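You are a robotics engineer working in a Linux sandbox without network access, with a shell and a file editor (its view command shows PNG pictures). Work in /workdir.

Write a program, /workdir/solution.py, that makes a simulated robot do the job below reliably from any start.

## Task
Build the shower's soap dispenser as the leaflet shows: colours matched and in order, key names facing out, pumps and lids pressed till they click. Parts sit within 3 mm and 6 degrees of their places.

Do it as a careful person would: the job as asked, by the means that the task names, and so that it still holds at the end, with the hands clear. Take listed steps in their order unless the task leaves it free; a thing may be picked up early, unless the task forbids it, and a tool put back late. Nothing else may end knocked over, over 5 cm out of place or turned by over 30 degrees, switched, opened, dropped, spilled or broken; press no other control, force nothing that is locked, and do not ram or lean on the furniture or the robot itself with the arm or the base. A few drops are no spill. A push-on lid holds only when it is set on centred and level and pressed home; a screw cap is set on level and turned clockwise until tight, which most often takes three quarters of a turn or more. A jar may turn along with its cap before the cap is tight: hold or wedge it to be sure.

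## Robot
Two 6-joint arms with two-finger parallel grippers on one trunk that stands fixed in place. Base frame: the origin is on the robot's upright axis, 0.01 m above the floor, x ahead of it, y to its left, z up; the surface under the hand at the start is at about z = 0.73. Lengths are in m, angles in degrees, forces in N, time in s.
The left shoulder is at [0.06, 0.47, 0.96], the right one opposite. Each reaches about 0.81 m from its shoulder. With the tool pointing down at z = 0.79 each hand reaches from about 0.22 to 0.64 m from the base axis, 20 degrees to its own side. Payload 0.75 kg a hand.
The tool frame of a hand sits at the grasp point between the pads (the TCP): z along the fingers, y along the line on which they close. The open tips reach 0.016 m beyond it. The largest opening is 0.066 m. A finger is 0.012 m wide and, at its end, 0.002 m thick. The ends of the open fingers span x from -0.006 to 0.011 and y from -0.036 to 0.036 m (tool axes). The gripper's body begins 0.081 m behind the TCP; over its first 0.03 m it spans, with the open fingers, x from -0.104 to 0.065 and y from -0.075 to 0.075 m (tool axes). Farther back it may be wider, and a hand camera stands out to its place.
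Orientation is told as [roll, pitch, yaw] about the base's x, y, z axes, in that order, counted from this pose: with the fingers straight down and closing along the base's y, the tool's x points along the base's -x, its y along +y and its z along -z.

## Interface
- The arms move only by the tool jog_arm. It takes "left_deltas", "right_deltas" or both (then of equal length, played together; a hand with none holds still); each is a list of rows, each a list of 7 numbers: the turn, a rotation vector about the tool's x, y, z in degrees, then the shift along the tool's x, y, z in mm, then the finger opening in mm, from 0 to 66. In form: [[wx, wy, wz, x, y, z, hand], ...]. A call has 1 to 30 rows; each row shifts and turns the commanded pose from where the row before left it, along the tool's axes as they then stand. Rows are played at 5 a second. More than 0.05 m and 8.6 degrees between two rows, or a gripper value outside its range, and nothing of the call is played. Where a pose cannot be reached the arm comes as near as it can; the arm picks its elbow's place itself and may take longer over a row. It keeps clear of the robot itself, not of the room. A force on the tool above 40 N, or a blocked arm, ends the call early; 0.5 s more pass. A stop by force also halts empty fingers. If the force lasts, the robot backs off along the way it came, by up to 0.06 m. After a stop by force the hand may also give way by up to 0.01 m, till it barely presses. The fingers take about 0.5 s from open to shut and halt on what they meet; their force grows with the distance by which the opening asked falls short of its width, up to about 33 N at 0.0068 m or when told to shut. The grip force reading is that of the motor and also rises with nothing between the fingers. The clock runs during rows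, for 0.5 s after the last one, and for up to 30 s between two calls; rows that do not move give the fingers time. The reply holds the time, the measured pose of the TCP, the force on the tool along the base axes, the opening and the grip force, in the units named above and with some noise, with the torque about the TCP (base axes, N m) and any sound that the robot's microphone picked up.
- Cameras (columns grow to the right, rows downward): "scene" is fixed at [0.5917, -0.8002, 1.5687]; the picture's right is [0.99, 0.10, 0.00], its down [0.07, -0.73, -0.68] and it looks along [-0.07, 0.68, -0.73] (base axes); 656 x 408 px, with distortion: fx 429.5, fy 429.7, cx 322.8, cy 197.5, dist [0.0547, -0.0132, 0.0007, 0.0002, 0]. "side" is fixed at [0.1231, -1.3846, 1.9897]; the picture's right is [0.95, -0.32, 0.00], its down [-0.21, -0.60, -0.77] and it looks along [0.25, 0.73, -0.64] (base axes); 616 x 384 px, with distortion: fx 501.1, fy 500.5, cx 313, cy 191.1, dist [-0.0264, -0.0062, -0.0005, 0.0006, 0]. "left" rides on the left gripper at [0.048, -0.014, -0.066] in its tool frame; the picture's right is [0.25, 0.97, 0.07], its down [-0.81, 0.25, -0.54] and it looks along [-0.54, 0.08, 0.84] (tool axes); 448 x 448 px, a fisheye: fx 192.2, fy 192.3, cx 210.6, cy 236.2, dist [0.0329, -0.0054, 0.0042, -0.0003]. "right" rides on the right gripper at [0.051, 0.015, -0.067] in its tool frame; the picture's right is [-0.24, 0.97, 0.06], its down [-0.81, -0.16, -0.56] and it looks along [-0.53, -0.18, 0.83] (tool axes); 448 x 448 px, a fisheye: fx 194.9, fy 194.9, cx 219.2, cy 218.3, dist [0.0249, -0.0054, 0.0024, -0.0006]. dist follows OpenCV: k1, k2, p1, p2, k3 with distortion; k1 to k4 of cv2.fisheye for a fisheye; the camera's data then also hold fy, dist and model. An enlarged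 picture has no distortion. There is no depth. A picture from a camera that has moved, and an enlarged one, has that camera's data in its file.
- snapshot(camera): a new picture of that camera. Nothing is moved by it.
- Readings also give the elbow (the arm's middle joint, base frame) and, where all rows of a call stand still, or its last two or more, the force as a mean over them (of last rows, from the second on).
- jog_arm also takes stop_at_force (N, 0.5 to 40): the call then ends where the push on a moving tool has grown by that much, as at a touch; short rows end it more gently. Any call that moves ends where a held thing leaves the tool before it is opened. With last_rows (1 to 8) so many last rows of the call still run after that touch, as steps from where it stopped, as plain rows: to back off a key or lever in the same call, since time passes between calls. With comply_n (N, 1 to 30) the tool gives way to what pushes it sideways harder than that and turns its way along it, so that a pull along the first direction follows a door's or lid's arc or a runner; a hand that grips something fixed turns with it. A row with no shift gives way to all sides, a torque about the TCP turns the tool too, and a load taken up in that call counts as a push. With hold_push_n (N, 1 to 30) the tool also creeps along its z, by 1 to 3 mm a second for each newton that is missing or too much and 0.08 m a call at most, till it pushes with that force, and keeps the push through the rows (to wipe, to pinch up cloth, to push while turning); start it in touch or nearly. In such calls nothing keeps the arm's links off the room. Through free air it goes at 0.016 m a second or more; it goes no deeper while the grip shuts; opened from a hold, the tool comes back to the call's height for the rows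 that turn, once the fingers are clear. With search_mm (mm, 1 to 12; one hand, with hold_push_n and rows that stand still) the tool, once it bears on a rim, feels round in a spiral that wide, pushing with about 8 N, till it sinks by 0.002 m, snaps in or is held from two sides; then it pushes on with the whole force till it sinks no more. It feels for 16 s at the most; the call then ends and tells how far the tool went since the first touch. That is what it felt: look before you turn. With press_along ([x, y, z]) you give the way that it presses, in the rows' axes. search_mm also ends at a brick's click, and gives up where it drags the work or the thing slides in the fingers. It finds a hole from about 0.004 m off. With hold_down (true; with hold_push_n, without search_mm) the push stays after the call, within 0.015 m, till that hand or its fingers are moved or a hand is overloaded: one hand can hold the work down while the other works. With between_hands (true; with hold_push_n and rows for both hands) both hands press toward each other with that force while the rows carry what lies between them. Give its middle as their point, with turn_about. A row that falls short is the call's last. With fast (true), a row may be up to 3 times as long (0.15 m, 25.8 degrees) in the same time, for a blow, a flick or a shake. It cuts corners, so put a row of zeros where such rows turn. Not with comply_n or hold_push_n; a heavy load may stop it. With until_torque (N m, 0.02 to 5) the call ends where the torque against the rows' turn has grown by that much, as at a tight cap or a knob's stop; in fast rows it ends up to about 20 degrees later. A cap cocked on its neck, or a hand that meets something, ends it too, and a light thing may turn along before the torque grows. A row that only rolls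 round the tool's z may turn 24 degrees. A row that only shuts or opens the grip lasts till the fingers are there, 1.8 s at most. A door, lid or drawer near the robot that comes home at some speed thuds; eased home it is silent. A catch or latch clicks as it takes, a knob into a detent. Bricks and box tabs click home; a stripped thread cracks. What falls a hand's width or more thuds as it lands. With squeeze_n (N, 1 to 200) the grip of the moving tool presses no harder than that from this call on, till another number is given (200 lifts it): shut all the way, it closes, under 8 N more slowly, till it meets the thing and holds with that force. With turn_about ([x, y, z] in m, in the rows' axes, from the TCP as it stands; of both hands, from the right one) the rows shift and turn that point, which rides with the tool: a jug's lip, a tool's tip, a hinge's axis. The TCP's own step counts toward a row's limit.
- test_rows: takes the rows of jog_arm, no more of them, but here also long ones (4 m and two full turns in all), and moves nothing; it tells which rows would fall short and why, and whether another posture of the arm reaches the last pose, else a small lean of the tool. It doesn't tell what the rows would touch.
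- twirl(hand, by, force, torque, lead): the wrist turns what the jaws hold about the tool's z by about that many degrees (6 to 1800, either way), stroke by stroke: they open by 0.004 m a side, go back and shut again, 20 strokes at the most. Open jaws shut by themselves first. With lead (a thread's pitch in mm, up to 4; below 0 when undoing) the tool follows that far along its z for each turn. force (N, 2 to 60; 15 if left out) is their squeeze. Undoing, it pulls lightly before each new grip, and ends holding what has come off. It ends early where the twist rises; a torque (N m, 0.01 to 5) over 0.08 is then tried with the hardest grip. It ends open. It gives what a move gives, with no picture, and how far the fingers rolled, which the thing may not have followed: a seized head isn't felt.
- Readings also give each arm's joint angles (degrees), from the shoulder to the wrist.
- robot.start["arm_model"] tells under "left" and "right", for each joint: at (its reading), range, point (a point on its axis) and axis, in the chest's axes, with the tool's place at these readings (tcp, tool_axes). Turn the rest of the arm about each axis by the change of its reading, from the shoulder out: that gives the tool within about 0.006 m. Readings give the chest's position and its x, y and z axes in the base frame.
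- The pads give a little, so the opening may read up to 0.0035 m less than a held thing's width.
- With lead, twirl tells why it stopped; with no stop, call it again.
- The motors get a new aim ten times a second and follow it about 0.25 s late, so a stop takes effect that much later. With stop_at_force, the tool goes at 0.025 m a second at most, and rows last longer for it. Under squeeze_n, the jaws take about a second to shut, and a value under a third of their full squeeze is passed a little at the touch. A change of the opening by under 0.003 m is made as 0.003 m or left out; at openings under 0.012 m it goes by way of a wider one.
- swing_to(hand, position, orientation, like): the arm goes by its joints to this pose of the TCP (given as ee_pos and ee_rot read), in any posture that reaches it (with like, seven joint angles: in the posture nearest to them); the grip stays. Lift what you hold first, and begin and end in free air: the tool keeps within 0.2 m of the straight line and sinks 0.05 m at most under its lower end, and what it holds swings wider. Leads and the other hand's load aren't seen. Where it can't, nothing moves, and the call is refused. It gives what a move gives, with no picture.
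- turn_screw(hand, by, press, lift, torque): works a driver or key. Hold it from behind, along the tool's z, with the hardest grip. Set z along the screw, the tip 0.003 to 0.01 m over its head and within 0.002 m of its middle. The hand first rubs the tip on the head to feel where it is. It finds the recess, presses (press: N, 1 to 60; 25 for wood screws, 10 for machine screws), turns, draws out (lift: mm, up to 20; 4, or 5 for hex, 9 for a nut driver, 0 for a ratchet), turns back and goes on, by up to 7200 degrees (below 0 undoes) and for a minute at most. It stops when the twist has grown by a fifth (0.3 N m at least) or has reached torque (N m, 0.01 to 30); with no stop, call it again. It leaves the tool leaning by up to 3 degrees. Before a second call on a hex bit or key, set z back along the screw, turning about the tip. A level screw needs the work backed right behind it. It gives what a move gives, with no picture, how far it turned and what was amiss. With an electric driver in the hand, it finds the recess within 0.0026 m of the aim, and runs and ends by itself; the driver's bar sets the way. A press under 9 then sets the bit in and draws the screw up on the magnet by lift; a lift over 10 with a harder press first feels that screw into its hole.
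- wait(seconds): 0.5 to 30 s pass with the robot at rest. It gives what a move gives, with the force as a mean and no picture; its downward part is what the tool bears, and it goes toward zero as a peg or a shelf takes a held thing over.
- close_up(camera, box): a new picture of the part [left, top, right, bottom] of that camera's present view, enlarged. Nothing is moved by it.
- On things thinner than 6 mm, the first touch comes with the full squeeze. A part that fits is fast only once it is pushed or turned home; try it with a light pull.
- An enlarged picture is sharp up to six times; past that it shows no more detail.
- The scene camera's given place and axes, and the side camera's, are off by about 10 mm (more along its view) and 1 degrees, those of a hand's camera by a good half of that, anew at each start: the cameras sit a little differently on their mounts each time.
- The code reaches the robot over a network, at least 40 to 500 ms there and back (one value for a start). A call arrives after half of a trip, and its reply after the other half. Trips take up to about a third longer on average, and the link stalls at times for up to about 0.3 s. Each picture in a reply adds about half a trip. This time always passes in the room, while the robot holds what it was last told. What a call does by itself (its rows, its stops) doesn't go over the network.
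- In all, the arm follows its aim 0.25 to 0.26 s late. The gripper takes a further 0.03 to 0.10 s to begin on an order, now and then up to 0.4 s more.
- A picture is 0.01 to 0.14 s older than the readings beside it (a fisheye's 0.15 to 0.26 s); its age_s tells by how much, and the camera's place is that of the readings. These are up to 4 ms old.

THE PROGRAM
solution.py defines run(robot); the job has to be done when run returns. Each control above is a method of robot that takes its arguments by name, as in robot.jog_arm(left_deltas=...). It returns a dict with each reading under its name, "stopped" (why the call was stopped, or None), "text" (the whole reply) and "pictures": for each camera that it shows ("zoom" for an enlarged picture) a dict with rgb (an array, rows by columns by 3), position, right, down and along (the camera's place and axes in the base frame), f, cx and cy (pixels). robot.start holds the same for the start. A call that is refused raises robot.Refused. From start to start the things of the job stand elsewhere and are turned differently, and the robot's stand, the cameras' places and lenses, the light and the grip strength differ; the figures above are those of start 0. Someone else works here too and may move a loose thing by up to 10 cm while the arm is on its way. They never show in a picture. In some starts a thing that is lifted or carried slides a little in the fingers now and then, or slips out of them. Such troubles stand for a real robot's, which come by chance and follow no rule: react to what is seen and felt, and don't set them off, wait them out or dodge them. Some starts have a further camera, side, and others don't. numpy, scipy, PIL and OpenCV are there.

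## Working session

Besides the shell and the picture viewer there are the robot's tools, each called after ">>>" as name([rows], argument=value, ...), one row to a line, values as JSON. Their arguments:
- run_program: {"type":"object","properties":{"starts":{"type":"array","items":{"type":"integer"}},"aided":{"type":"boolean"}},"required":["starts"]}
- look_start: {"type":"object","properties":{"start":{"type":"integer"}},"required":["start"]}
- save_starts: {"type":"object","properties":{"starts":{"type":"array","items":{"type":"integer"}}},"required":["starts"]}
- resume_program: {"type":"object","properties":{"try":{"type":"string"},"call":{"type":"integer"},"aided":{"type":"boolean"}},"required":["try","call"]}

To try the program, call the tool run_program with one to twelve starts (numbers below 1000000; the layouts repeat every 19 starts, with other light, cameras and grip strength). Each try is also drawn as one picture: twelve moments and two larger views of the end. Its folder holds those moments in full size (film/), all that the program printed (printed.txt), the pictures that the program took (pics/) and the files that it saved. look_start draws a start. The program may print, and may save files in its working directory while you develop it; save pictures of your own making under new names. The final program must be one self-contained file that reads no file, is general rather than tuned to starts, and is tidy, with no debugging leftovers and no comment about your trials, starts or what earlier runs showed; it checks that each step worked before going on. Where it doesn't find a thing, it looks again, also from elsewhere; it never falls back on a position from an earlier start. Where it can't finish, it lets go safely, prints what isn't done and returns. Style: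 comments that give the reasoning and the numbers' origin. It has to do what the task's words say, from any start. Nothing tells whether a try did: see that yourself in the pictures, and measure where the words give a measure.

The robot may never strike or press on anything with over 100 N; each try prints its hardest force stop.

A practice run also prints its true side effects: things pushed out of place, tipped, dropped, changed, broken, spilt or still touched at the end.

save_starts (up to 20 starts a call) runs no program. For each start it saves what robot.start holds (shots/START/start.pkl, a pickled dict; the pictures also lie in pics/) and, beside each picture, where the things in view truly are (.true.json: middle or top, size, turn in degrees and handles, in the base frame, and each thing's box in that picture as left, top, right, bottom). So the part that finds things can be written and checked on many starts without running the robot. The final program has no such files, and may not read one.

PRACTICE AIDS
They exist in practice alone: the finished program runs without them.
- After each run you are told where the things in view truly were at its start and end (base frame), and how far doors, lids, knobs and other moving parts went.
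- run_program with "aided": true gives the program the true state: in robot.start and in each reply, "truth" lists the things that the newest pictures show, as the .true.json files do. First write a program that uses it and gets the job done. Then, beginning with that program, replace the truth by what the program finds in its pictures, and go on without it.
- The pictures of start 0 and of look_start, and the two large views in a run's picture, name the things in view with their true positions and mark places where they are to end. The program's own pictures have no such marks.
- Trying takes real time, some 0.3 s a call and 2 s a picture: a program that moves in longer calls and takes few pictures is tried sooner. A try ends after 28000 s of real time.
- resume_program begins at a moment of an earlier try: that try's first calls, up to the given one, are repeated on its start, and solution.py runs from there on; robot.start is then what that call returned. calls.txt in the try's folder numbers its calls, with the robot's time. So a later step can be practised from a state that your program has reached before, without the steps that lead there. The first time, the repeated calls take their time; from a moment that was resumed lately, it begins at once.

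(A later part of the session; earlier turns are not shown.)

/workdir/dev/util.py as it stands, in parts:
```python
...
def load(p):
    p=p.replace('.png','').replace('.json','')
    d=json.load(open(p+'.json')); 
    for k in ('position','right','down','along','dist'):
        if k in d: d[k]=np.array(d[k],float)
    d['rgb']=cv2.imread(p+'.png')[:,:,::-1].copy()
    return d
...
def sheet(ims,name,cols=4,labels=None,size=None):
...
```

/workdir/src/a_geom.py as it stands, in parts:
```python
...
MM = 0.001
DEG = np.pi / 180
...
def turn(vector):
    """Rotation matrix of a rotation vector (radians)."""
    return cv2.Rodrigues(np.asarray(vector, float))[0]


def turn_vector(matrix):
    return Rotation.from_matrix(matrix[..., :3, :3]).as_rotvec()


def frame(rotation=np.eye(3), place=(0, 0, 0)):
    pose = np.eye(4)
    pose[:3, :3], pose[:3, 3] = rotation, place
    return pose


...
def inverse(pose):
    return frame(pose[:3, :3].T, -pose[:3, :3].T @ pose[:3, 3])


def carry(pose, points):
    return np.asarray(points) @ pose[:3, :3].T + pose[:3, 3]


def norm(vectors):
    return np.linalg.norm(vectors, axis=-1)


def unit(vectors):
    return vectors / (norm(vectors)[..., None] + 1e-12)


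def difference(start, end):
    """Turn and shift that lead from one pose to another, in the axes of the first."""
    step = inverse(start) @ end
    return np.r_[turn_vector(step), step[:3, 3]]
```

```bash
cd /workdir; cat > dev/t3.py <<'E'
from models0 import *
import sys
from scipy.optimize import least_squares
np.set_printoptions(suppress=True,linewidth=200,precision=2)
J=[0,1,3,4,5,6]
def fk(m,q,frames=False):
    T=np.eye(4); fr=[]
    for j,a in zip(J,q):
        p=np.array(m['point'][j])+[0,0,.96]; ax=unit(np.array(m['axis'][j])); R=turn(ax*(a-m['at'][j]*DEG)); fr.append((carry(T,p),T[:3,:3]@ax)); T=T@frame(R,p-R@p)
    T=T@frame(turn(turn_vector(np.array(m['tool_axes']).T)),np.array(m['tcp'])+[0,0,.96])
    return (T,fr) if frames else T
def grav(m,q):
    T,fr=fk(m,q,True)
    com=[(fr[1][0]*.3+fr[2][0]*.7,.79,1),((fr[2][0]+fr[3][0])/2,.32,2),((fr[3][0]+fr[4][0])/2,.41,3),(fr[4][0]*.55+fr[5][0]*.45,.115,4),(carry(T,[-.034,0,-.105]),.42,5)]
    return np.array([sum(np.cross(c-fr[j][0],[0,0,-9.81*ms])@fr[j][1] for c,ms,k in com if k>=j) for j in range(6)])
def ex(x): return frame(turn(x[:3]*DEG),x[3:6]*MM)
for st in map(int,sys.argv[1:]):
  d=pickle.load(open(f'dev/cal{st}.pkl','rb'))
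  for h in ('right','left'):
    m=d['model'][h]; o=[e for e in d['out'] if e['h']==h and e['qual']>.42]
    for e in o:
        q0=np.array(e['q'])[J]*DEG
        e['qq']=least_squares(lambda q:difference(fk(m,q),e['tool']),q0).x; e['g']=grav(m,e['qq']); e['qc']=least_squares(lambda q:difference(fk(m,q),frame(e['cmd'][1],e['cmd'][0])),q0).x
        e['W']=np.linalg.cholesky(np.linalg.inv(e['C']+np.diag([.05*DEG]*3+[.2*MM]*3)**2)).T
    print(st,h,len(o),'ik-read',np.std([e['qq']/DEG-np.array(e['q'])[J] for e in o],0))
    for name,use in (('off+mount',[0,1]),('+base',[0,1,2]),('+sag',[0,1,3]),('+lash',[0,1,4]),('+gain',[0,1,5]),('+dir',[0,1,6]),('sag+lash',[0,1,3,4]),('all',[0,1,2,3,4,5,6])):
        def res(x,raw=False):
            X=np.zeros((7,6)); X[use]=x.reshape(-1,6); r=[]
            for e in o:
                T=ex(X[2])@fk(m,e['qq']+DEG*(X[0]+X[3]*e['g']+X[4]*np.tanh(e['g']/.05)+X[5]*(e['qq']-o[0]['qq'])+X[6]*(e['qc']-e['qq'])/DEG))@ex(X[1])
                if raw: t=e['cam']@inverse(e['mount']); r.append(np.r_[turn_vector(t@inverse(T))/DEG,(t-T)[:3,3]/MM])
                else: r.append(e['W']@difference(e['cam'],T@e['mount']))
            return np.array(r) if raw else np.r_[np.ravel(r),x*.2]
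        s=least_squares(res,np.zeros(6*len(use)),loss='soft_l1')
        print('  ',name,round(s.cost),'rms',np.sqrt((res(s.x,True)**2).mean(0)),*s.x.reshape(-1,6))
E
python3 dev/t3.py 0 4
```

```text
0 right 25 ik-read [0.04 0.04 0.08 0.04 0.07 0.04]
   off+mount 201 rms [0.24 0.11 0.09 0.93 1.35 0.85] [ 0.27  0.03 -0.34 -0.   -0.14  0.86] [ 0.04 -0.36  0.86 -2.62  1.3   2.63]
   +base 65 rms [0.16 0.1  0.06 0.43 0.9  0.56] [ 1.76 -0.28 -0.97 -0.32  0.14  0.7 ] [ 0.05 -0.32  0.7  -2.77  1.14  2.41] [-0.06  0.7  -1.85 -0.71  3.55 -1.14]
   +sag 184 rms [0.25 0.1  0.07 0.87 1.29 0.76] [ 0.25 -0.13  0.7  -0.   -0.04  0.85] [ 0.03 -0.48  0.85 -2.96  1.53  3.2 ] [ 0.    0.02 -0.35  1.03  0.26 -1.72]
   +lash 183 rms [0.24 0.1  0.07 0.83 1.29 0.81] [ 0.28 -0.   -0.16 -0.03 -0.03  0.87] [ 0.01 -0.46  0.87 -2.97  1.27  2.76] [ 0.   -0.   -0.16  0.13 -0.07 -0.12]
   +gain 184 rms [0.24 0.11 0.1  0.94 1.18 0.82] [ 0.21 -0.08 -0.45  0.12  0.02  0.84] [ 0.08 -0.34  0.84 -2.73  1.22  3.9 ] [ 0.19 -0.09 -0.26 -0.29 -0.22 -0.05]
   +dir 195 rms [0.24 0.11 0.1  0.92 1.3  0.79] [ 0.27 -0.1  -0.39  0.01 -0.18  0.85] [ 0.05 -0.35  0.85 -2.67  1.26  2.87] [-0.1  -0.11 -0.14 -0.1  -0.07 -0.05]
   sag+lash 179 rms [0.23 0.11 0.07 0.85 1.31 0.76] [ 0.26 -0.05  0.47 -0.02 -0.04  0.86] [ 0.03 -0.46  0.86 -2.92  1.42  3.14] [-0.    0.01 -0.43 -0.17  0.72  3.56] [ 0.   -0.05  0.47  0.16 -0.11 -0.31]
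   all 60 rms [0.16 0.1  0.07 0.4  0.87 0.54] [ 1.73 -0.01 -0.54 -0.32  0.16  0.71] [ 0.02 -0.32  0.71 -2.61  1.08  2.5 ] [-0.07  0.67 -1.81 -0.68  3.21 -0.7 ] [ 0.   -0.04  0.03 -0.12 -0.27  0.78] [ 0.   -0.01 -0.54  0.02 -0.03 -0.08] [ 0.02  0.08 -0.03 -0.02 -0.14  0.  ] [-0.03 -0.03 -0.04  0.06  0.01  0.01]
0 left 21 ik-read [0.04 0.05 0.06 0.04 0.06 0.05]
   off+mount 169 rms [0.14 0.17 0.1  1.01 1.31 1.38] [-0.03 -0.61  0.62  0.81 -0.84 -2.  ] [0.86 0.45 1.96 5.43 1.38 4.5 ]
   +base 90 rms [0.13 0.16 0.09 0.69 0.81 0.87] [ 0.26 -0.02 -0.26  0.89 -0.69 -2.05] [0.9  0.45 2.   5.51 1.39 3.13] [ 0.17 -0.02  0.4   0.32  4.44 -2.48]
   +sag 150 rms [0.18 0.18 0.09 0.97 1.32 1.06] [-0.04 -0.95 -0.23  0.8  -0.73 -2.  ] [0.85 0.35 1.97 4.96 1.2  5.15] [-0.    0.05  0.28  0.81  0.21  0.05]
   +lash 167 rms [0.14 0.17 0.1  0.99 1.3  1.38] [-0.03 -0.3   0.31  0.8  -0.81 -2.  ] [0.87 0.4  1.96 5.31 1.34 4.59] [-0.   -0.3   0.31  0.05  0.02 -0.02]
   +gain 120 rms [0.18 0.2  0.1  0.84 1.02 1.03] [-0.07 -0.74  0.62  0.91 -0.79 -1.99] [0.88 0.44 1.96 5.29 1.4  5.72] [ 0.39 -0.04 -0.33 -0.37 -0.41  0.01]
   +dir 158 rms [0.15 0.18 0.11 1.02 1.21 1.34] [-0.04 -0.7   0.56  0.81 -0.83 -2.  ] [0.87 0.44 1.96 5.21 1.36 4.7 ] [ 0.08 -0.06 -0.13 -0.23 -0.1  -0.02]
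   sag+lash 148 rms [0.18 0.18 0.09 0.98 1.33 1.09] [-0.05 -0.47 -0.12  0.8  -0.75 -2.  ] [0.86 0.36 1.98 4.94 1.15 5.09] [ 0.    0.05  0.3   1.22 -0.1  -0.37] [ 0.   -0.47 -0.12 -0.07  0.04  0.01]
   all 77 rms [0.13 0.16 0.07 0.68 0.79 0.75] [ 0.31 -0.03 -1.01  1.02 -0.43 -2.03] [0.89 0.55 1.99 5.81 1.3  3.06] [ 0.16 -0.    0.41  0.33  4.73 -3.9 ] [-0.    0.01  0.5  -0.63 -1.17  4.08] [ 0.   -0.03 -1.01 -0.02  0.01 -0.04] [ 0.04 -0.08 -0.06 -0.42 -0.3  -0.01] [ 0.07  0.02  0.03  0.13  0.01 -0.01]
4 right 23 ik-read [0.03 0.04 0.06 0.05 0.06 0.06]
   off+mount 175 rms [0.26 0.15 0.06 0.98 1.77 1.29] [ 1.02  0.73 -0.82 -3.4   0.84 -0.61] [ 0.47  0.15 -0.6   1.12  2.02 -5.12]
   +base 68 rms [0.11 0.12 0.05 0.57 0.64 0.83] [ 1.23 -0.41 -0.07 -3.44  0.95 -0.6 ] [ 0.46 -0.02 -0.59  1.73  2.43 -5.68] [-0.33  0.31 -0.2   0.04 -2.01 -3.94]
   +sag 153 rms [0.23 0.15 0.05 0.99 1.65 1.06] [ 1.07  1.18 -1.7  -3.46  0.93 -0.58] [ 0.41  0.08 -0.58  1.38  1.85 -5.35] [-0.   -0.06  0.26  0.07 -0.34  0.62]
   +lash 173 rms [0.27 0.15 0.05 0.96 1.79 1.27] [ 1.02  0.35 -0.44 -3.4   0.89 -0.61] [ 0.46  0.14 -0.61  1.03  1.96 -4.68] [ 0.    0.35 -0.44  0.01  0.05  0.07]
   +gain 134 rms [0.22 0.15 0.1  0.79 1.3  1.09] [ 1.05  0.79 -0.83 -3.48  0.74 -0.58] [ 0.39  0.05 -0.57  1.35  2.05 -6.5 ] [-0.34 -0.27  0.08  0.02  0.13  0.01]
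   +dir 166 rms [0.24 0.14 0.06 0.96 1.68 1.2 ] [ 1.03  0.88 -0.81 -3.41  0.91 -0.6 ] [ 0.46  0.11 -0.6   1.27  2.14 -5.19] [-0.06  0.11  0.15 -0.06  0.02  0.01]
   sag+lash 153 rms [0.23 0.15 0.05 0.99 1.63 1.06] [ 1.07  0.59 -0.86 -3.46  0.95 -0.58] [ 0.41  0.08 -0.58  1.39  1.86 -5.3 ] [-0.   -0.07  0.26  0.4  -0.27  1.8 ] [ 0.    0.59 -0.86 -0.04 -0.02 -0.06]
   all 56 rms [0.1  0.11 0.04 0.53 0.53 0.82] [ 1.21 -0.53  0.54 -3.54  0.92 -0.59] [ 0.45  0.06 -0.59  2.11  2.61 -6.24] [-0.33  0.34 -0.17 -0.01 -1.51 -5.61] [ 0.    0.05 -0.28 -0.63 -0.72 -0.09] [ 0.   -0.53  0.54  0.    0.06  0.1 ] [ 0.02 -0.49 -0.35 -0.27 -0.46 -0.04] [0.03 0.08 0.05 0.   0.16 0.08]
4 left 26 ik-read [0.04 0.04 0.06 0.03 0.05 0.05]
   off+mount 283 rms [0.36 0.29 0.13 1.63 2.1  1.09] [-3.02  0.41 -0.88  6.81  2.19  0.14] [ 0.76 -0.43 -0.14 -1.21  3.16  3.85]
   +base 72 rms [0.25 0.15 0.09 0.54 1.1  1.05] [-3.37  0.76 -0.94  6.92  2.27  0.51] [ 0.54 -0.4  -0.51 -1.25  2.36  4.09] [-0.38 -0.32 -1.13  0.54  0.5   1.81]
   +sag 269 rms [0.33 0.27 0.14 1.68 2.11 0.93] [-3.02  0.42  1.    6.86  1.99  0.14] [ 0.7  -0.3  -0.14 -0.69  3.21  3.22] [ 0.   -0.   -0.6  -1.08  0.18 -0.27]
   +lash 278 rms [0.32 0.27 0.14 1.57 2.2  1.08] [-3.04  0.19 -0.46  6.86  2.19  0.14] [ 0.72 -0.42 -0.14 -1.23  3.16  4.18] [ 0.    0.19 -0.46 -0.06  0.08  0.05]
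   +gain 257 rms [0.34 0.28 0.1  1.77 1.81 1.12] [-3.04  0.48 -0.95  6.76  2.24  0.13] [ 0.67 -0.38 -0.13 -1.12  2.91  3.32] [-0.17  0.56  0.47  0.3   0.36  0.05]
   +dir 274 rms [0.35 0.27 0.13 1.58 2.06 1.11] [-3.03  0.48 -0.78  6.81  2.11  0.13] [ 0.72 -0.4  -0.13 -1.18  3.02  3.5 ] [-0.1   0.08  0.07  0.2   0.13  0.15]
   sag+lash 261 rms [0.33 0.29 0.16 1.58 2.08 0.98] [-3.02  0.19  0.33  6.83  2.03  0.14] [ 0.76 -0.34 -0.15 -0.79  3.05  3.21] [-0.    0.01 -0.49 -1.06 -1.24 -5.77] [0.   0.19 0.33 0.03 0.24 0.35]
   all 56 rms [0.24 0.14 0.06 0.57 1.1  1.  ] [-3.21  0.37 -0.3   6.99  2.34  0.52] [ 0.53 -0.33 -0.53 -0.83  2.32  3.75] [-0.36 -0.25 -0.94  0.55  0.75  0.9 ] [-0.    0.   -0.2  -0.76 -0.86 -5.96] [ 0.    0.37 -0.3   0.01  0.05  0.45] [-0.08  0.07  0.08 -0.23 -0.22  0.04] [ 0.07 -0.02 -0.03  0.05 -0.    0.05]
```

```bash
cd /workdir; cat > dev/t4.py <<'E'
import sys; sys.argv=sys.argv[:1]
from t3 import *
for st in (0,4,10):
  d=pickle.load(open(f'dev/cal{st}.pkl','rb'))
  for h in ('right','left'):
    m=d['model'][h]; o=[e for e in d['out'] if e['h']==h]; E=[];G=[];TA=[]
    P=np.array(m['point']); print(st,h,'links',np.array([norm(P[3]-P[1]),norm(P[5]-P[3]),norm(m['tcp']-P[5])])*1000,P[1], (np.array(m['tool_axes'])@(m['tcp']-P[5]))*1000)
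    for e in o:
        q0=np.array(e['q'])[J]*DEG
        q=least_squares(lambda q:difference(fk(m,q),e['tool']),q0).x; qc=least_squares(lambda q:difference(fk(m,q),frame(e['cmd'][1],e['cmd'][0])),q0).x
        T,fr=fk(m,q,True); tau=np.array([a@(np.cross(T[:3,3]-p,e['F'])+e['Tq']) for p,a in fr])
        E.append((qc-q)/DEG);G.append(grav(m,q));TA.append(tau)
    E,G,TA=map(np.array,(E,G,TA))
    for j in range(6):
        A=np.c_[E[:,j],G[:,j]] if j else E[:,:1]; c=np.linalg.lstsq(A,TA[:,j],rcond=None)[0]
        s=np.linalg.lstsq(G[:,j:j+1],E[:,j],rcond=None)[0] if j else np.zeros(1)
        print('  j',j,'K %.1f'%(-c[0]/DEG),'g',c[1:],'res %.3f'%np.std(A@c-TA[:,j]),'|tau| %.2f %.2f'%(np.median(abs(TA[:,j])),abs(TA[:,j]).max()),'G',G[:,j].min().round(2),G[:,j].max().round(2),'sag/G',s,'e-sag',np.percentile(E[:,j]-s*G[:,j],[5,25,50,75,95]))
    if st==0 and h=='left':
        for j in(1,2):
            i=np.argsort(G[:,j]); print(np.c_[G[i,j],E[i,j],TA[i,j]].T)
E
python3 dev/t4.py; python3 -c "
import json,numpy as np
R=[]
for s in range(19):
    for t in json.load(open(f'shots/{s}/pics/000_scene.true.json'))['things']:
        c=t['centre']; R.append((round(float(np.hypot(c[0]-.06,abs(c[1])-.47)),3),s,t['name'].split()[-1],c[:2]))
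R.sort(); print(R[:8]); print(R[-25:])
"
```

```text
0 right links [305.87 300.03 199.75] [ 0.06 -0.47  0.  ] [  0.15   0.03 199.75]
  j 0 K 24.5 g [] res 0.340 |tau| 0.29 0.77 G 0.0 0.0 sag/G [0.] e-sag [-0.31 -0.13  0.06  0.17  0.3 ]
  j 1 K -19.8 g [0.12] res 0.230 |tau| 0.32 1.24 G 2.88 6.99 sag/G [-0.13] e-sag [-0.9  -0.75  0.23  0.4   0.48]
  j 2 K 190.9 g [-0.59] res 0.670 |tau| 1.79 2.63 G 2.81 3.19 sag/G [-0.23] e-sag [-0.6  -0.41 -0.18  0.52  0.68]
  j 3 K 7.3 g [0.15] res 0.152 |tau| 0.10 0.32 G -0.18 0.18 sag/G [-0.71] e-sag [-0.28 -0.1  -0.    0.1   0.23]
  j 4 K -113.8 g [2.73] res 1.141 |tau| 1.28 2.03 G -0.01 0.31 sag/G [-0.48] e-sag [-0.25 -0.05  0.04  0.26  0.36]
  j 5 K 10.1 g [-0.28] res 0.041 |tau| 0.06 0.12 G -0.05 0.05 sag/G [1.84] e-sag [-0.45 -0.21  0.    0.22  0.35]
0 left links [305.89 299.97 199.75] [0.06 0.47 0.  ] [  0.1    0.03 199.75]
  j 0 K 17.9 g [] res 0.320 |tau| 0.17 0.97 G 0.0 0.0 sag/G [0.] e-sag [-0.35 -0.19  0.08  0.26  0.34]
  j 1 K -31.7 g [0.16] res 0.311 |tau| 0.35 1.41 G 3.07 7.06 sag/G [-0.17] e-sag [-0.78 -0.65 -0.28  0.46  0.74]
  j 2 K 218.8 g [-0.63] res 0.672 |tau| 1.84 2.94 G 2.7 3.1 sag/G [-0.18] e-sag [-0.65 -0.44  0.06  0.4   0.6 ]
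  j 3 K 10.5 g [-0.05] res 0.131 |tau| 0.09 0.26 G -0.19 0.25 sag/G [-0.94] e-sag [-0.32 -0.05  0.07  0.2   0.37]
  j 4 K -105.1 g [1.72] res 1.260 |tau| 1.19 2.35 G -0.14 0.27 sag/G [-0.6] e-sag [-0.28 -0.14  0.02  0.14  0.26]
  j 5 K 10.3 g [-0.46] res 0.036 |tau| 0.08 0.12 G -0.05 0.06 sag/G [-1.83] e-sag [-0.48 -0.28  0.24  0.45  0.49]
[[ 3.07  3.09  3.18  3.61  3.65  3.92  3.93  4.11  4.12  4.26  4.36  4.39  4.8   4.94  5.    5.34  5.45  5.56  5.58  5.86  6.03  6.05  6.52  6.73  6.89  6.95  7.04  7.06]
 [-1.01 -1.13 -1.11 -1.17 -1.31 -0.2  -1.34 -1.29 -0.44 -1.23 -0.77 -1.37 -0.34 -1.58 -0.37 -1.55 -1.69 -1.71 -0.35 -0.4  -0.6  -0.54 -0.73 -0.4  -0.56 -1.82 -0.38 -0.42]
 [-0.35 -0.1   0.02  0.44  0.05  0.53 -0.03  0.05  0.39 -0.04  0.12  0.57  0.35 -0.19  0.09 -0.17 -0.25  0.04  0.93  0.27  0.48  0.56  1.16  1.04  0.4  -0.46  1.32  1.41]]
[[ 2.7   2.73  2.75  2.77  2.77  2.81  2.87  2.89  2.9   2.9   2.9   2.91  2.96  2.96  2.97  2.98  2.99  3.    3.01  3.01  3.05  3.05  3.06  3.07  3.07  3.08  3.1   3.1 ]
 [-0.06 -0.22 -1.15  0.05 -0.6  -0.79 -1.21 -1.15  0.16 -0.14 -0.1  -0.83 -0.98 -0.01 -0.15  0.1  -1.09 -0.19 -0.72 -0.89 -0.99 -0.1  -0.21 -0.17 -0.33 -1.04 -1.18 -0.82]
 [-1.45 -1.37  2.31 -1.58  2.51  1.23  2.49  2.29 -1.96 -1.81 -1.7   2.06  1.11 -2.15 -1.87 -1.65  2.   -2.09  0.87  2.11  1.78 -0.52 -1.11 -1.61 -2.07  1.63  2.94  2.12]]
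4 right links [305.85 299.95 199.75] [ 0.06 -0.47  0.  ] [  0.08  -0.01 199.75]
  j 0 K 7.8 g [] res 0.344 |tau| 0.21 0.82 G 0.0 0.0 sag/G [0.] e-sag [-0.35 -0.25  0.11  0.29  0.36]
  j 1 K -29.9 g [0.16] res 0.314 |tau| 0.34 1.33 G 2.87 7.02 sag/G [-0.14] e-sag [-0.89 -0.67  0.24  0.32  0.47]
  j 2 K 238.6 g [-0.69] res 0.703 |tau| 2.01 2.84 G 2.81 3.19 sag/G [-0.22] e-sag [-0.56 -0.38 -0.17  0.47  0.63]
  j 3 K 24.9 g [-0.43] res 0.131 |tau| 0.11 0.35 G -0.18 0.18 sag/G [-1.32] e-sag [-0.27 -0.08  0.02  0.07  0.2 ]
  j 4 K 88.0 g [1.17] res 1.318 |tau| 1.39 2.38 G -0.01 0.31 sag/G [-0.85] e-sag [-0.28 -0.04  0.04  0.14  0.45]
  j 5 K 10.1 g [-0.49] res 0.037 |tau| 0.06 0.12 G -0.05 0.05 sag/G [2.7] e-sag [-0.43 -0.19 -0.05  0.24  0.45]
4 left links [305.85 300.04 199.75] [0.06 0.47 0.  ] [  0.02  -0.03 199.75]
  j 0 K 18.3 g [] res 0.293 |tau| 0.18 0.70 G 0.0 0.0 sag/G [0.] e-sag [-0.26 -0.09  0.1   0.2   0.28]
  j 1 K -33.9 g [0.15] res 0.359 |tau| 0.25 1.53 G 3.07 7.06 sag/G [-0.16] e-sag [-0.81 -0.62 -0.35  0.55  0.74]
  j 2 K 204.8 g [-0.71] res 0.566 |tau| 2.00 3.02 G 2.7 3.11 sag/G [-0.2] e-sag [-0.67 -0.56  0.02  0.55  0.63]
  j 3 K 7.6 g [0.08] res 0.151 |tau| 0.14 0.30 G -0.18 0.26 sag/G [-1.09] e-sag [-0.2  -0.06  0.13  0.26  0.45]
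  j 4 K -200.9 g [0.63] res 1.263 |tau| 1.27 2.36 G -0.14 0.27 sag/G [-0.06] e-sag [-0.14 -0.06  0.07  0.19  0.31]
  j 5 K 8.0 g [-0.75] res 0.034 |tau| 0.06 0.11 G -0.05 0.06 sag/G [-4.09] e-sag [-0.5  -0.32  0.11  0.38  0.51]
10 right links [305.84 299.94 199.75] [ 0.06 -0.47  0.  ] [  0.05   0.08 199.76]
  j 0 K 21.7 g [] res 0.284 |tau| 0.20 0.54 G 0.0 0.0 sag/G [0.] e-sag [-0.27 -0.16  0.07  0.18  0.32]
  j 1 K -16.7 g [0.12] res 0.298 |tau| 0.25 1.50 G 2.87 7.02 sag/G [-0.14] e-sag [-0.9  -0.75  0.25  0.39  0.53]
  j 2 K 209.1 g [-0.55] res 0.817 |tau| 1.75 2.75 G 2.81 3.19 sag/G [-0.2] e-sag [-0.58 -0.33 -0.13  0.44  0.58]
  j 3 K 3.7 g [0.39] res 0.146 |tau| 0.12 0.33 G -0.18 0.18 sag/G [-1.18] e-sag [-0.33 -0.11  0.    0.14  0.29]
  j 4 K 19.6 g [1.83] res 1.213 |tau| 1.23 2.15 G -0.01 0.31 sag/G [-0.69] e-sag [-0.22 -0.14  0.    0.12  0.28]
  j 5 K 10.8 g [-0.17] res 0.034 |tau| 0.07 0.12 G -0.05 0.05 sag/G [3.19] e-sag [-0.5  -0.35 -0.1   0.29  0.48]
10 left links [305.86 299.92 199.75] [0.06 0.47 0.  ] [  0.03  -0.08 199.75]
  j 0 K 15.5 g [] res 0.349 |tau| 0.24 0.91 G 0.0 0.0 sag/G [0.] e-sag [-0.36 -0.24  0.08  0.24  0.32]
  j 1 K -35.7 g [0.16] res 0.308 |tau| 0.31 1.57 G 3.08 7.07 sag/G [-0.16] e-sag [-0.78 -0.68 -0.27  0.53  0.74]
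  j 2 K 200.3 g [-0.64] res 0.698 |tau| 1.90 2.75 G 2.7 3.1 sag/G [-0.19] e-sag [-0.72 -0.49  0.02  0.49  0.69]
  j 3 K 8.0 g [-0.35] res 0.159 |tau| 0.12 0.39 G -0.19 0.25 sag/G [-0.93] e-sag [-0.23 -0.04  0.01  0.18  0.37]
  j 4 K -155.3 g [2.53] res 1.220 |tau| 1.19 2.17 G -0.14 0.27 sag/G [-0.8] e-sag [-0.21 -0.03  0.04  0.21  0.4 ]
  j 5 K 10.3 g [-0.31] res 0.046 |tau| 0.08 0.13 G -0.05 0.06 sag/G [-1.02] e-sag [-0.51 -0.3   0.13  0.33  0.53]
[(0.218, 14, 'key', [0.264, 0.394]), (0.236, 1, 'tank', [0.271, 0.575]), (0.242, 17, 'valve', [0.253, -0.324]), (0.255, 17, 'tank', [0.313, 0.437]), (0.259, 6, 'key', [0.319, -0.483]), (0.275, 12, 'key', [0.333, 0.438]), (0.277, 1, 'key', [0.329, 0.534]), (0.279, 0, 'tank', [0.339, 0.461])]
[(0.67, 18, 'strainer', [0.615, -0.095]), (0.673, 5, 'tank', [0.557, 0.016]), (0.683, 9, 'tank', [0.592, -0.042]), (0.685, 8, 'strainer', [0.692, -0.207]), (0.69, 0, 'strainer', [0.748, -0.423]), (0.69, 6, 'tank', [0.627, -0.076]), (0.692, 0, 'pump', [0.667, -0.138]), (0.693, 5, 'strainer', [0.61, -0.049]), (0.696, 11, 'key', [0.62, 0.057]), (0.698, 15, 'lid', [0.621, 0.055]), (0.699, 4, 'tank', [0.615, 0.045]), (0.701, 0, 'valve', [0.742, -0.31]), (0.702, 16, 'strainer', [0.622, -0.05]), (0.703, 9, 'pump', [0.609, 0.031]), (0.705, 6, 'tank', [0.629, 0.053]), (0.706, 18, 'strainer', [0.764, 0.418]), (0.708, 0, 'tank', [0.68, 0.129]), (0.71, 18, 'pump', [0.612, 0.024]), (0.717, 0, 'key', [0.731, -0.217]), (0.717, 4, 'strainer', [0.777, 0.461]), (0.728, 0, 'strainer', [0.661, -0.06]), (0.73, 16, 'tank', [0.764, 0.276]), (0.733, 8, 'pump', [0.679, -0.077]), (0.742, 16, 'tank', [0.713, 0.117]), (0.762, 8, 'tank', [0.677, 0.023])]
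```

>>> save_starts(starts=[19,20,21,38,39,57,1900,1901,190002])

```text
shots/19: start.pkl, pics/000_scene.true.json, pics/000_right.true.json, pics/000_left.true.json, pics/000_side.true.json
shots/20: start.pkl, pics/000_scene.true.json, pics/000_right.true.json, pics/000_left.true.json, pics/000_side.true.json
shots/21: start.pkl, pics/000_scene.true.json, pics/000_right.true.json, pics/000_left.true.json, pics/000_side.true.json
shots/38: start.pkl, pics/000_scene.true.json, pics/000_right.true.json, pics/000_left.true.json, pics/000_side.true.json
shots/39: start.pkl, pics/000_scene.true.json, pics/000_right.true.json, pics/000_left.true.json, pics/000_side.true.json
shots/57: start.pkl, pics/000_scene.true.json, pics/000_right.true.json, pics/000_left.true.json, pics/000_side.true.json
shots/1900: start.pkl, pics/000_scene.true.json, pics/000_right.true.json, pics/000_left.true.json, pics/000_side.true.json
shots/1901: start.pkl, pics/000_scene.true.json, pics/000_right.true.json, pics/000_left.true.json, pics/000_side.true.json
shots/190002: start.pkl, pics/000_scene.true.json, pics/000_right.true.json, pics/000_left.true.json, pics/000_side.true.json
```

```bash
cd /workdir; python3 -c "
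import sys; sys.path.insert(0,'dev')
from util import *
ims=[];S=[0,19,38,57,1900,1,20,39,1901,2,21,190002]
for s in S:
    d=pickle.load(open(f'shots/{s}/start.pkl','rb')); ims.append(d['pictures']['scene']['rgb'])
    t=json.load(open(f'shots/{s}/pics/000_scene.true.json'))['things']
    print(s,list(d['pictures']),[(x['centre'],x['yaw']) for x in t[:2]],t[12]['size'],d['pictures']['left']['rgb'].shape,d['pictures']['left']['f'])
sheet(ims,'pics/a.png',3,S)
"
```

```text
0 ['scene', 'right', 'left', 'side'] [([0.509, -0.376, 0.743], 137.0), ([0.731, -0.217, 0.749], -32.0)] [0.264, 0.026, 0.013] (448, 448, 3) 192.2
19 ['scene', 'right', 'left', 'side'] [([0.509, -0.376, 0.743], 137.0), ([0.731, -0.217, 0.749], -32.0)] [0.264, 0.026, 0.013] (448, 448, 3) 206.0
38 ['scene', 'right', 'left', 'side'] [([0.509, -0.376, 0.743], 137.0), ([0.731, -0.217, 0.749], -32.0)] [0.264, 0.026, 0.013] (448, 448, 3) 206.5
57 ['scene', 'right', 'left', 'side'] [([0.51, -0.376, 0.743], 137.0), ([0.732, -0.217, 0.749], -32.0)] [0.264, 0.026, 0.013] (448, 448, 3) 196.5
1900 ['scene', 'right', 'left', 'side'] [([0.509, -0.376, 0.743], 137.0), ([0.731, -0.217, 0.749], -32.0)] [0.264, 0.026, 0.013] (448, 448, 3) 196.4
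1 ['scene', 'right', 'left', 'side'] [([0.327, -0.052, 0.758], -176.0), ([0.329, 0.534, 0.764], -4.0)] [0.259, 0.025, 0.013] (448, 448, 3) 199.4
20 ['scene', 'right', 'left', 'side'] [([0.327, -0.052, 0.758], -176.0), ([0.329, 0.534, 0.764], -4.0)] [0.259, 0.025, 0.013] (448, 448, 3) 191.3
39 ['scene', 'right', 'left', 'side'] [([0.327, -0.052, 0.758], -176.0), ([0.329, 0.534, 0.764], -4.0)] [0.259, 0.025, 0.013] (448, 448, 3) 192.4
1901 ['scene', 'right', 'left', 'side'] [([0.327, -0.052, 0.758], -176.0), ([0.329, 0.534, 0.764], -4.0)] [0.259, 0.025, 0.013] (448, 448, 3) 217.9
2 ['scene', 'right', 'left', 'side'] [([0.299, -0.26, 0.753], -173.0), ([0.428, -0.353, 0.76], 79.0)] [0.272, 0.026, 0.014] (448, 448, 3) 206.5
21 ['scene', 'right', 'left', 'side'] [([0.299, -0.26, 0.753], -173.0), ([0.428, -0.353, 0.76], 79.0)] [0.272, 0.026, 0.014] (448, 448, 3) 198.2
190002 ['scene', 'right', 'left', 'side'] [([0.299, -0.26, 0.753], -173.0), ([0.428, -0.353, 0.76], 79.0)] [0.272, 0.026, 0.014] (448, 448, 3) 198.1
```

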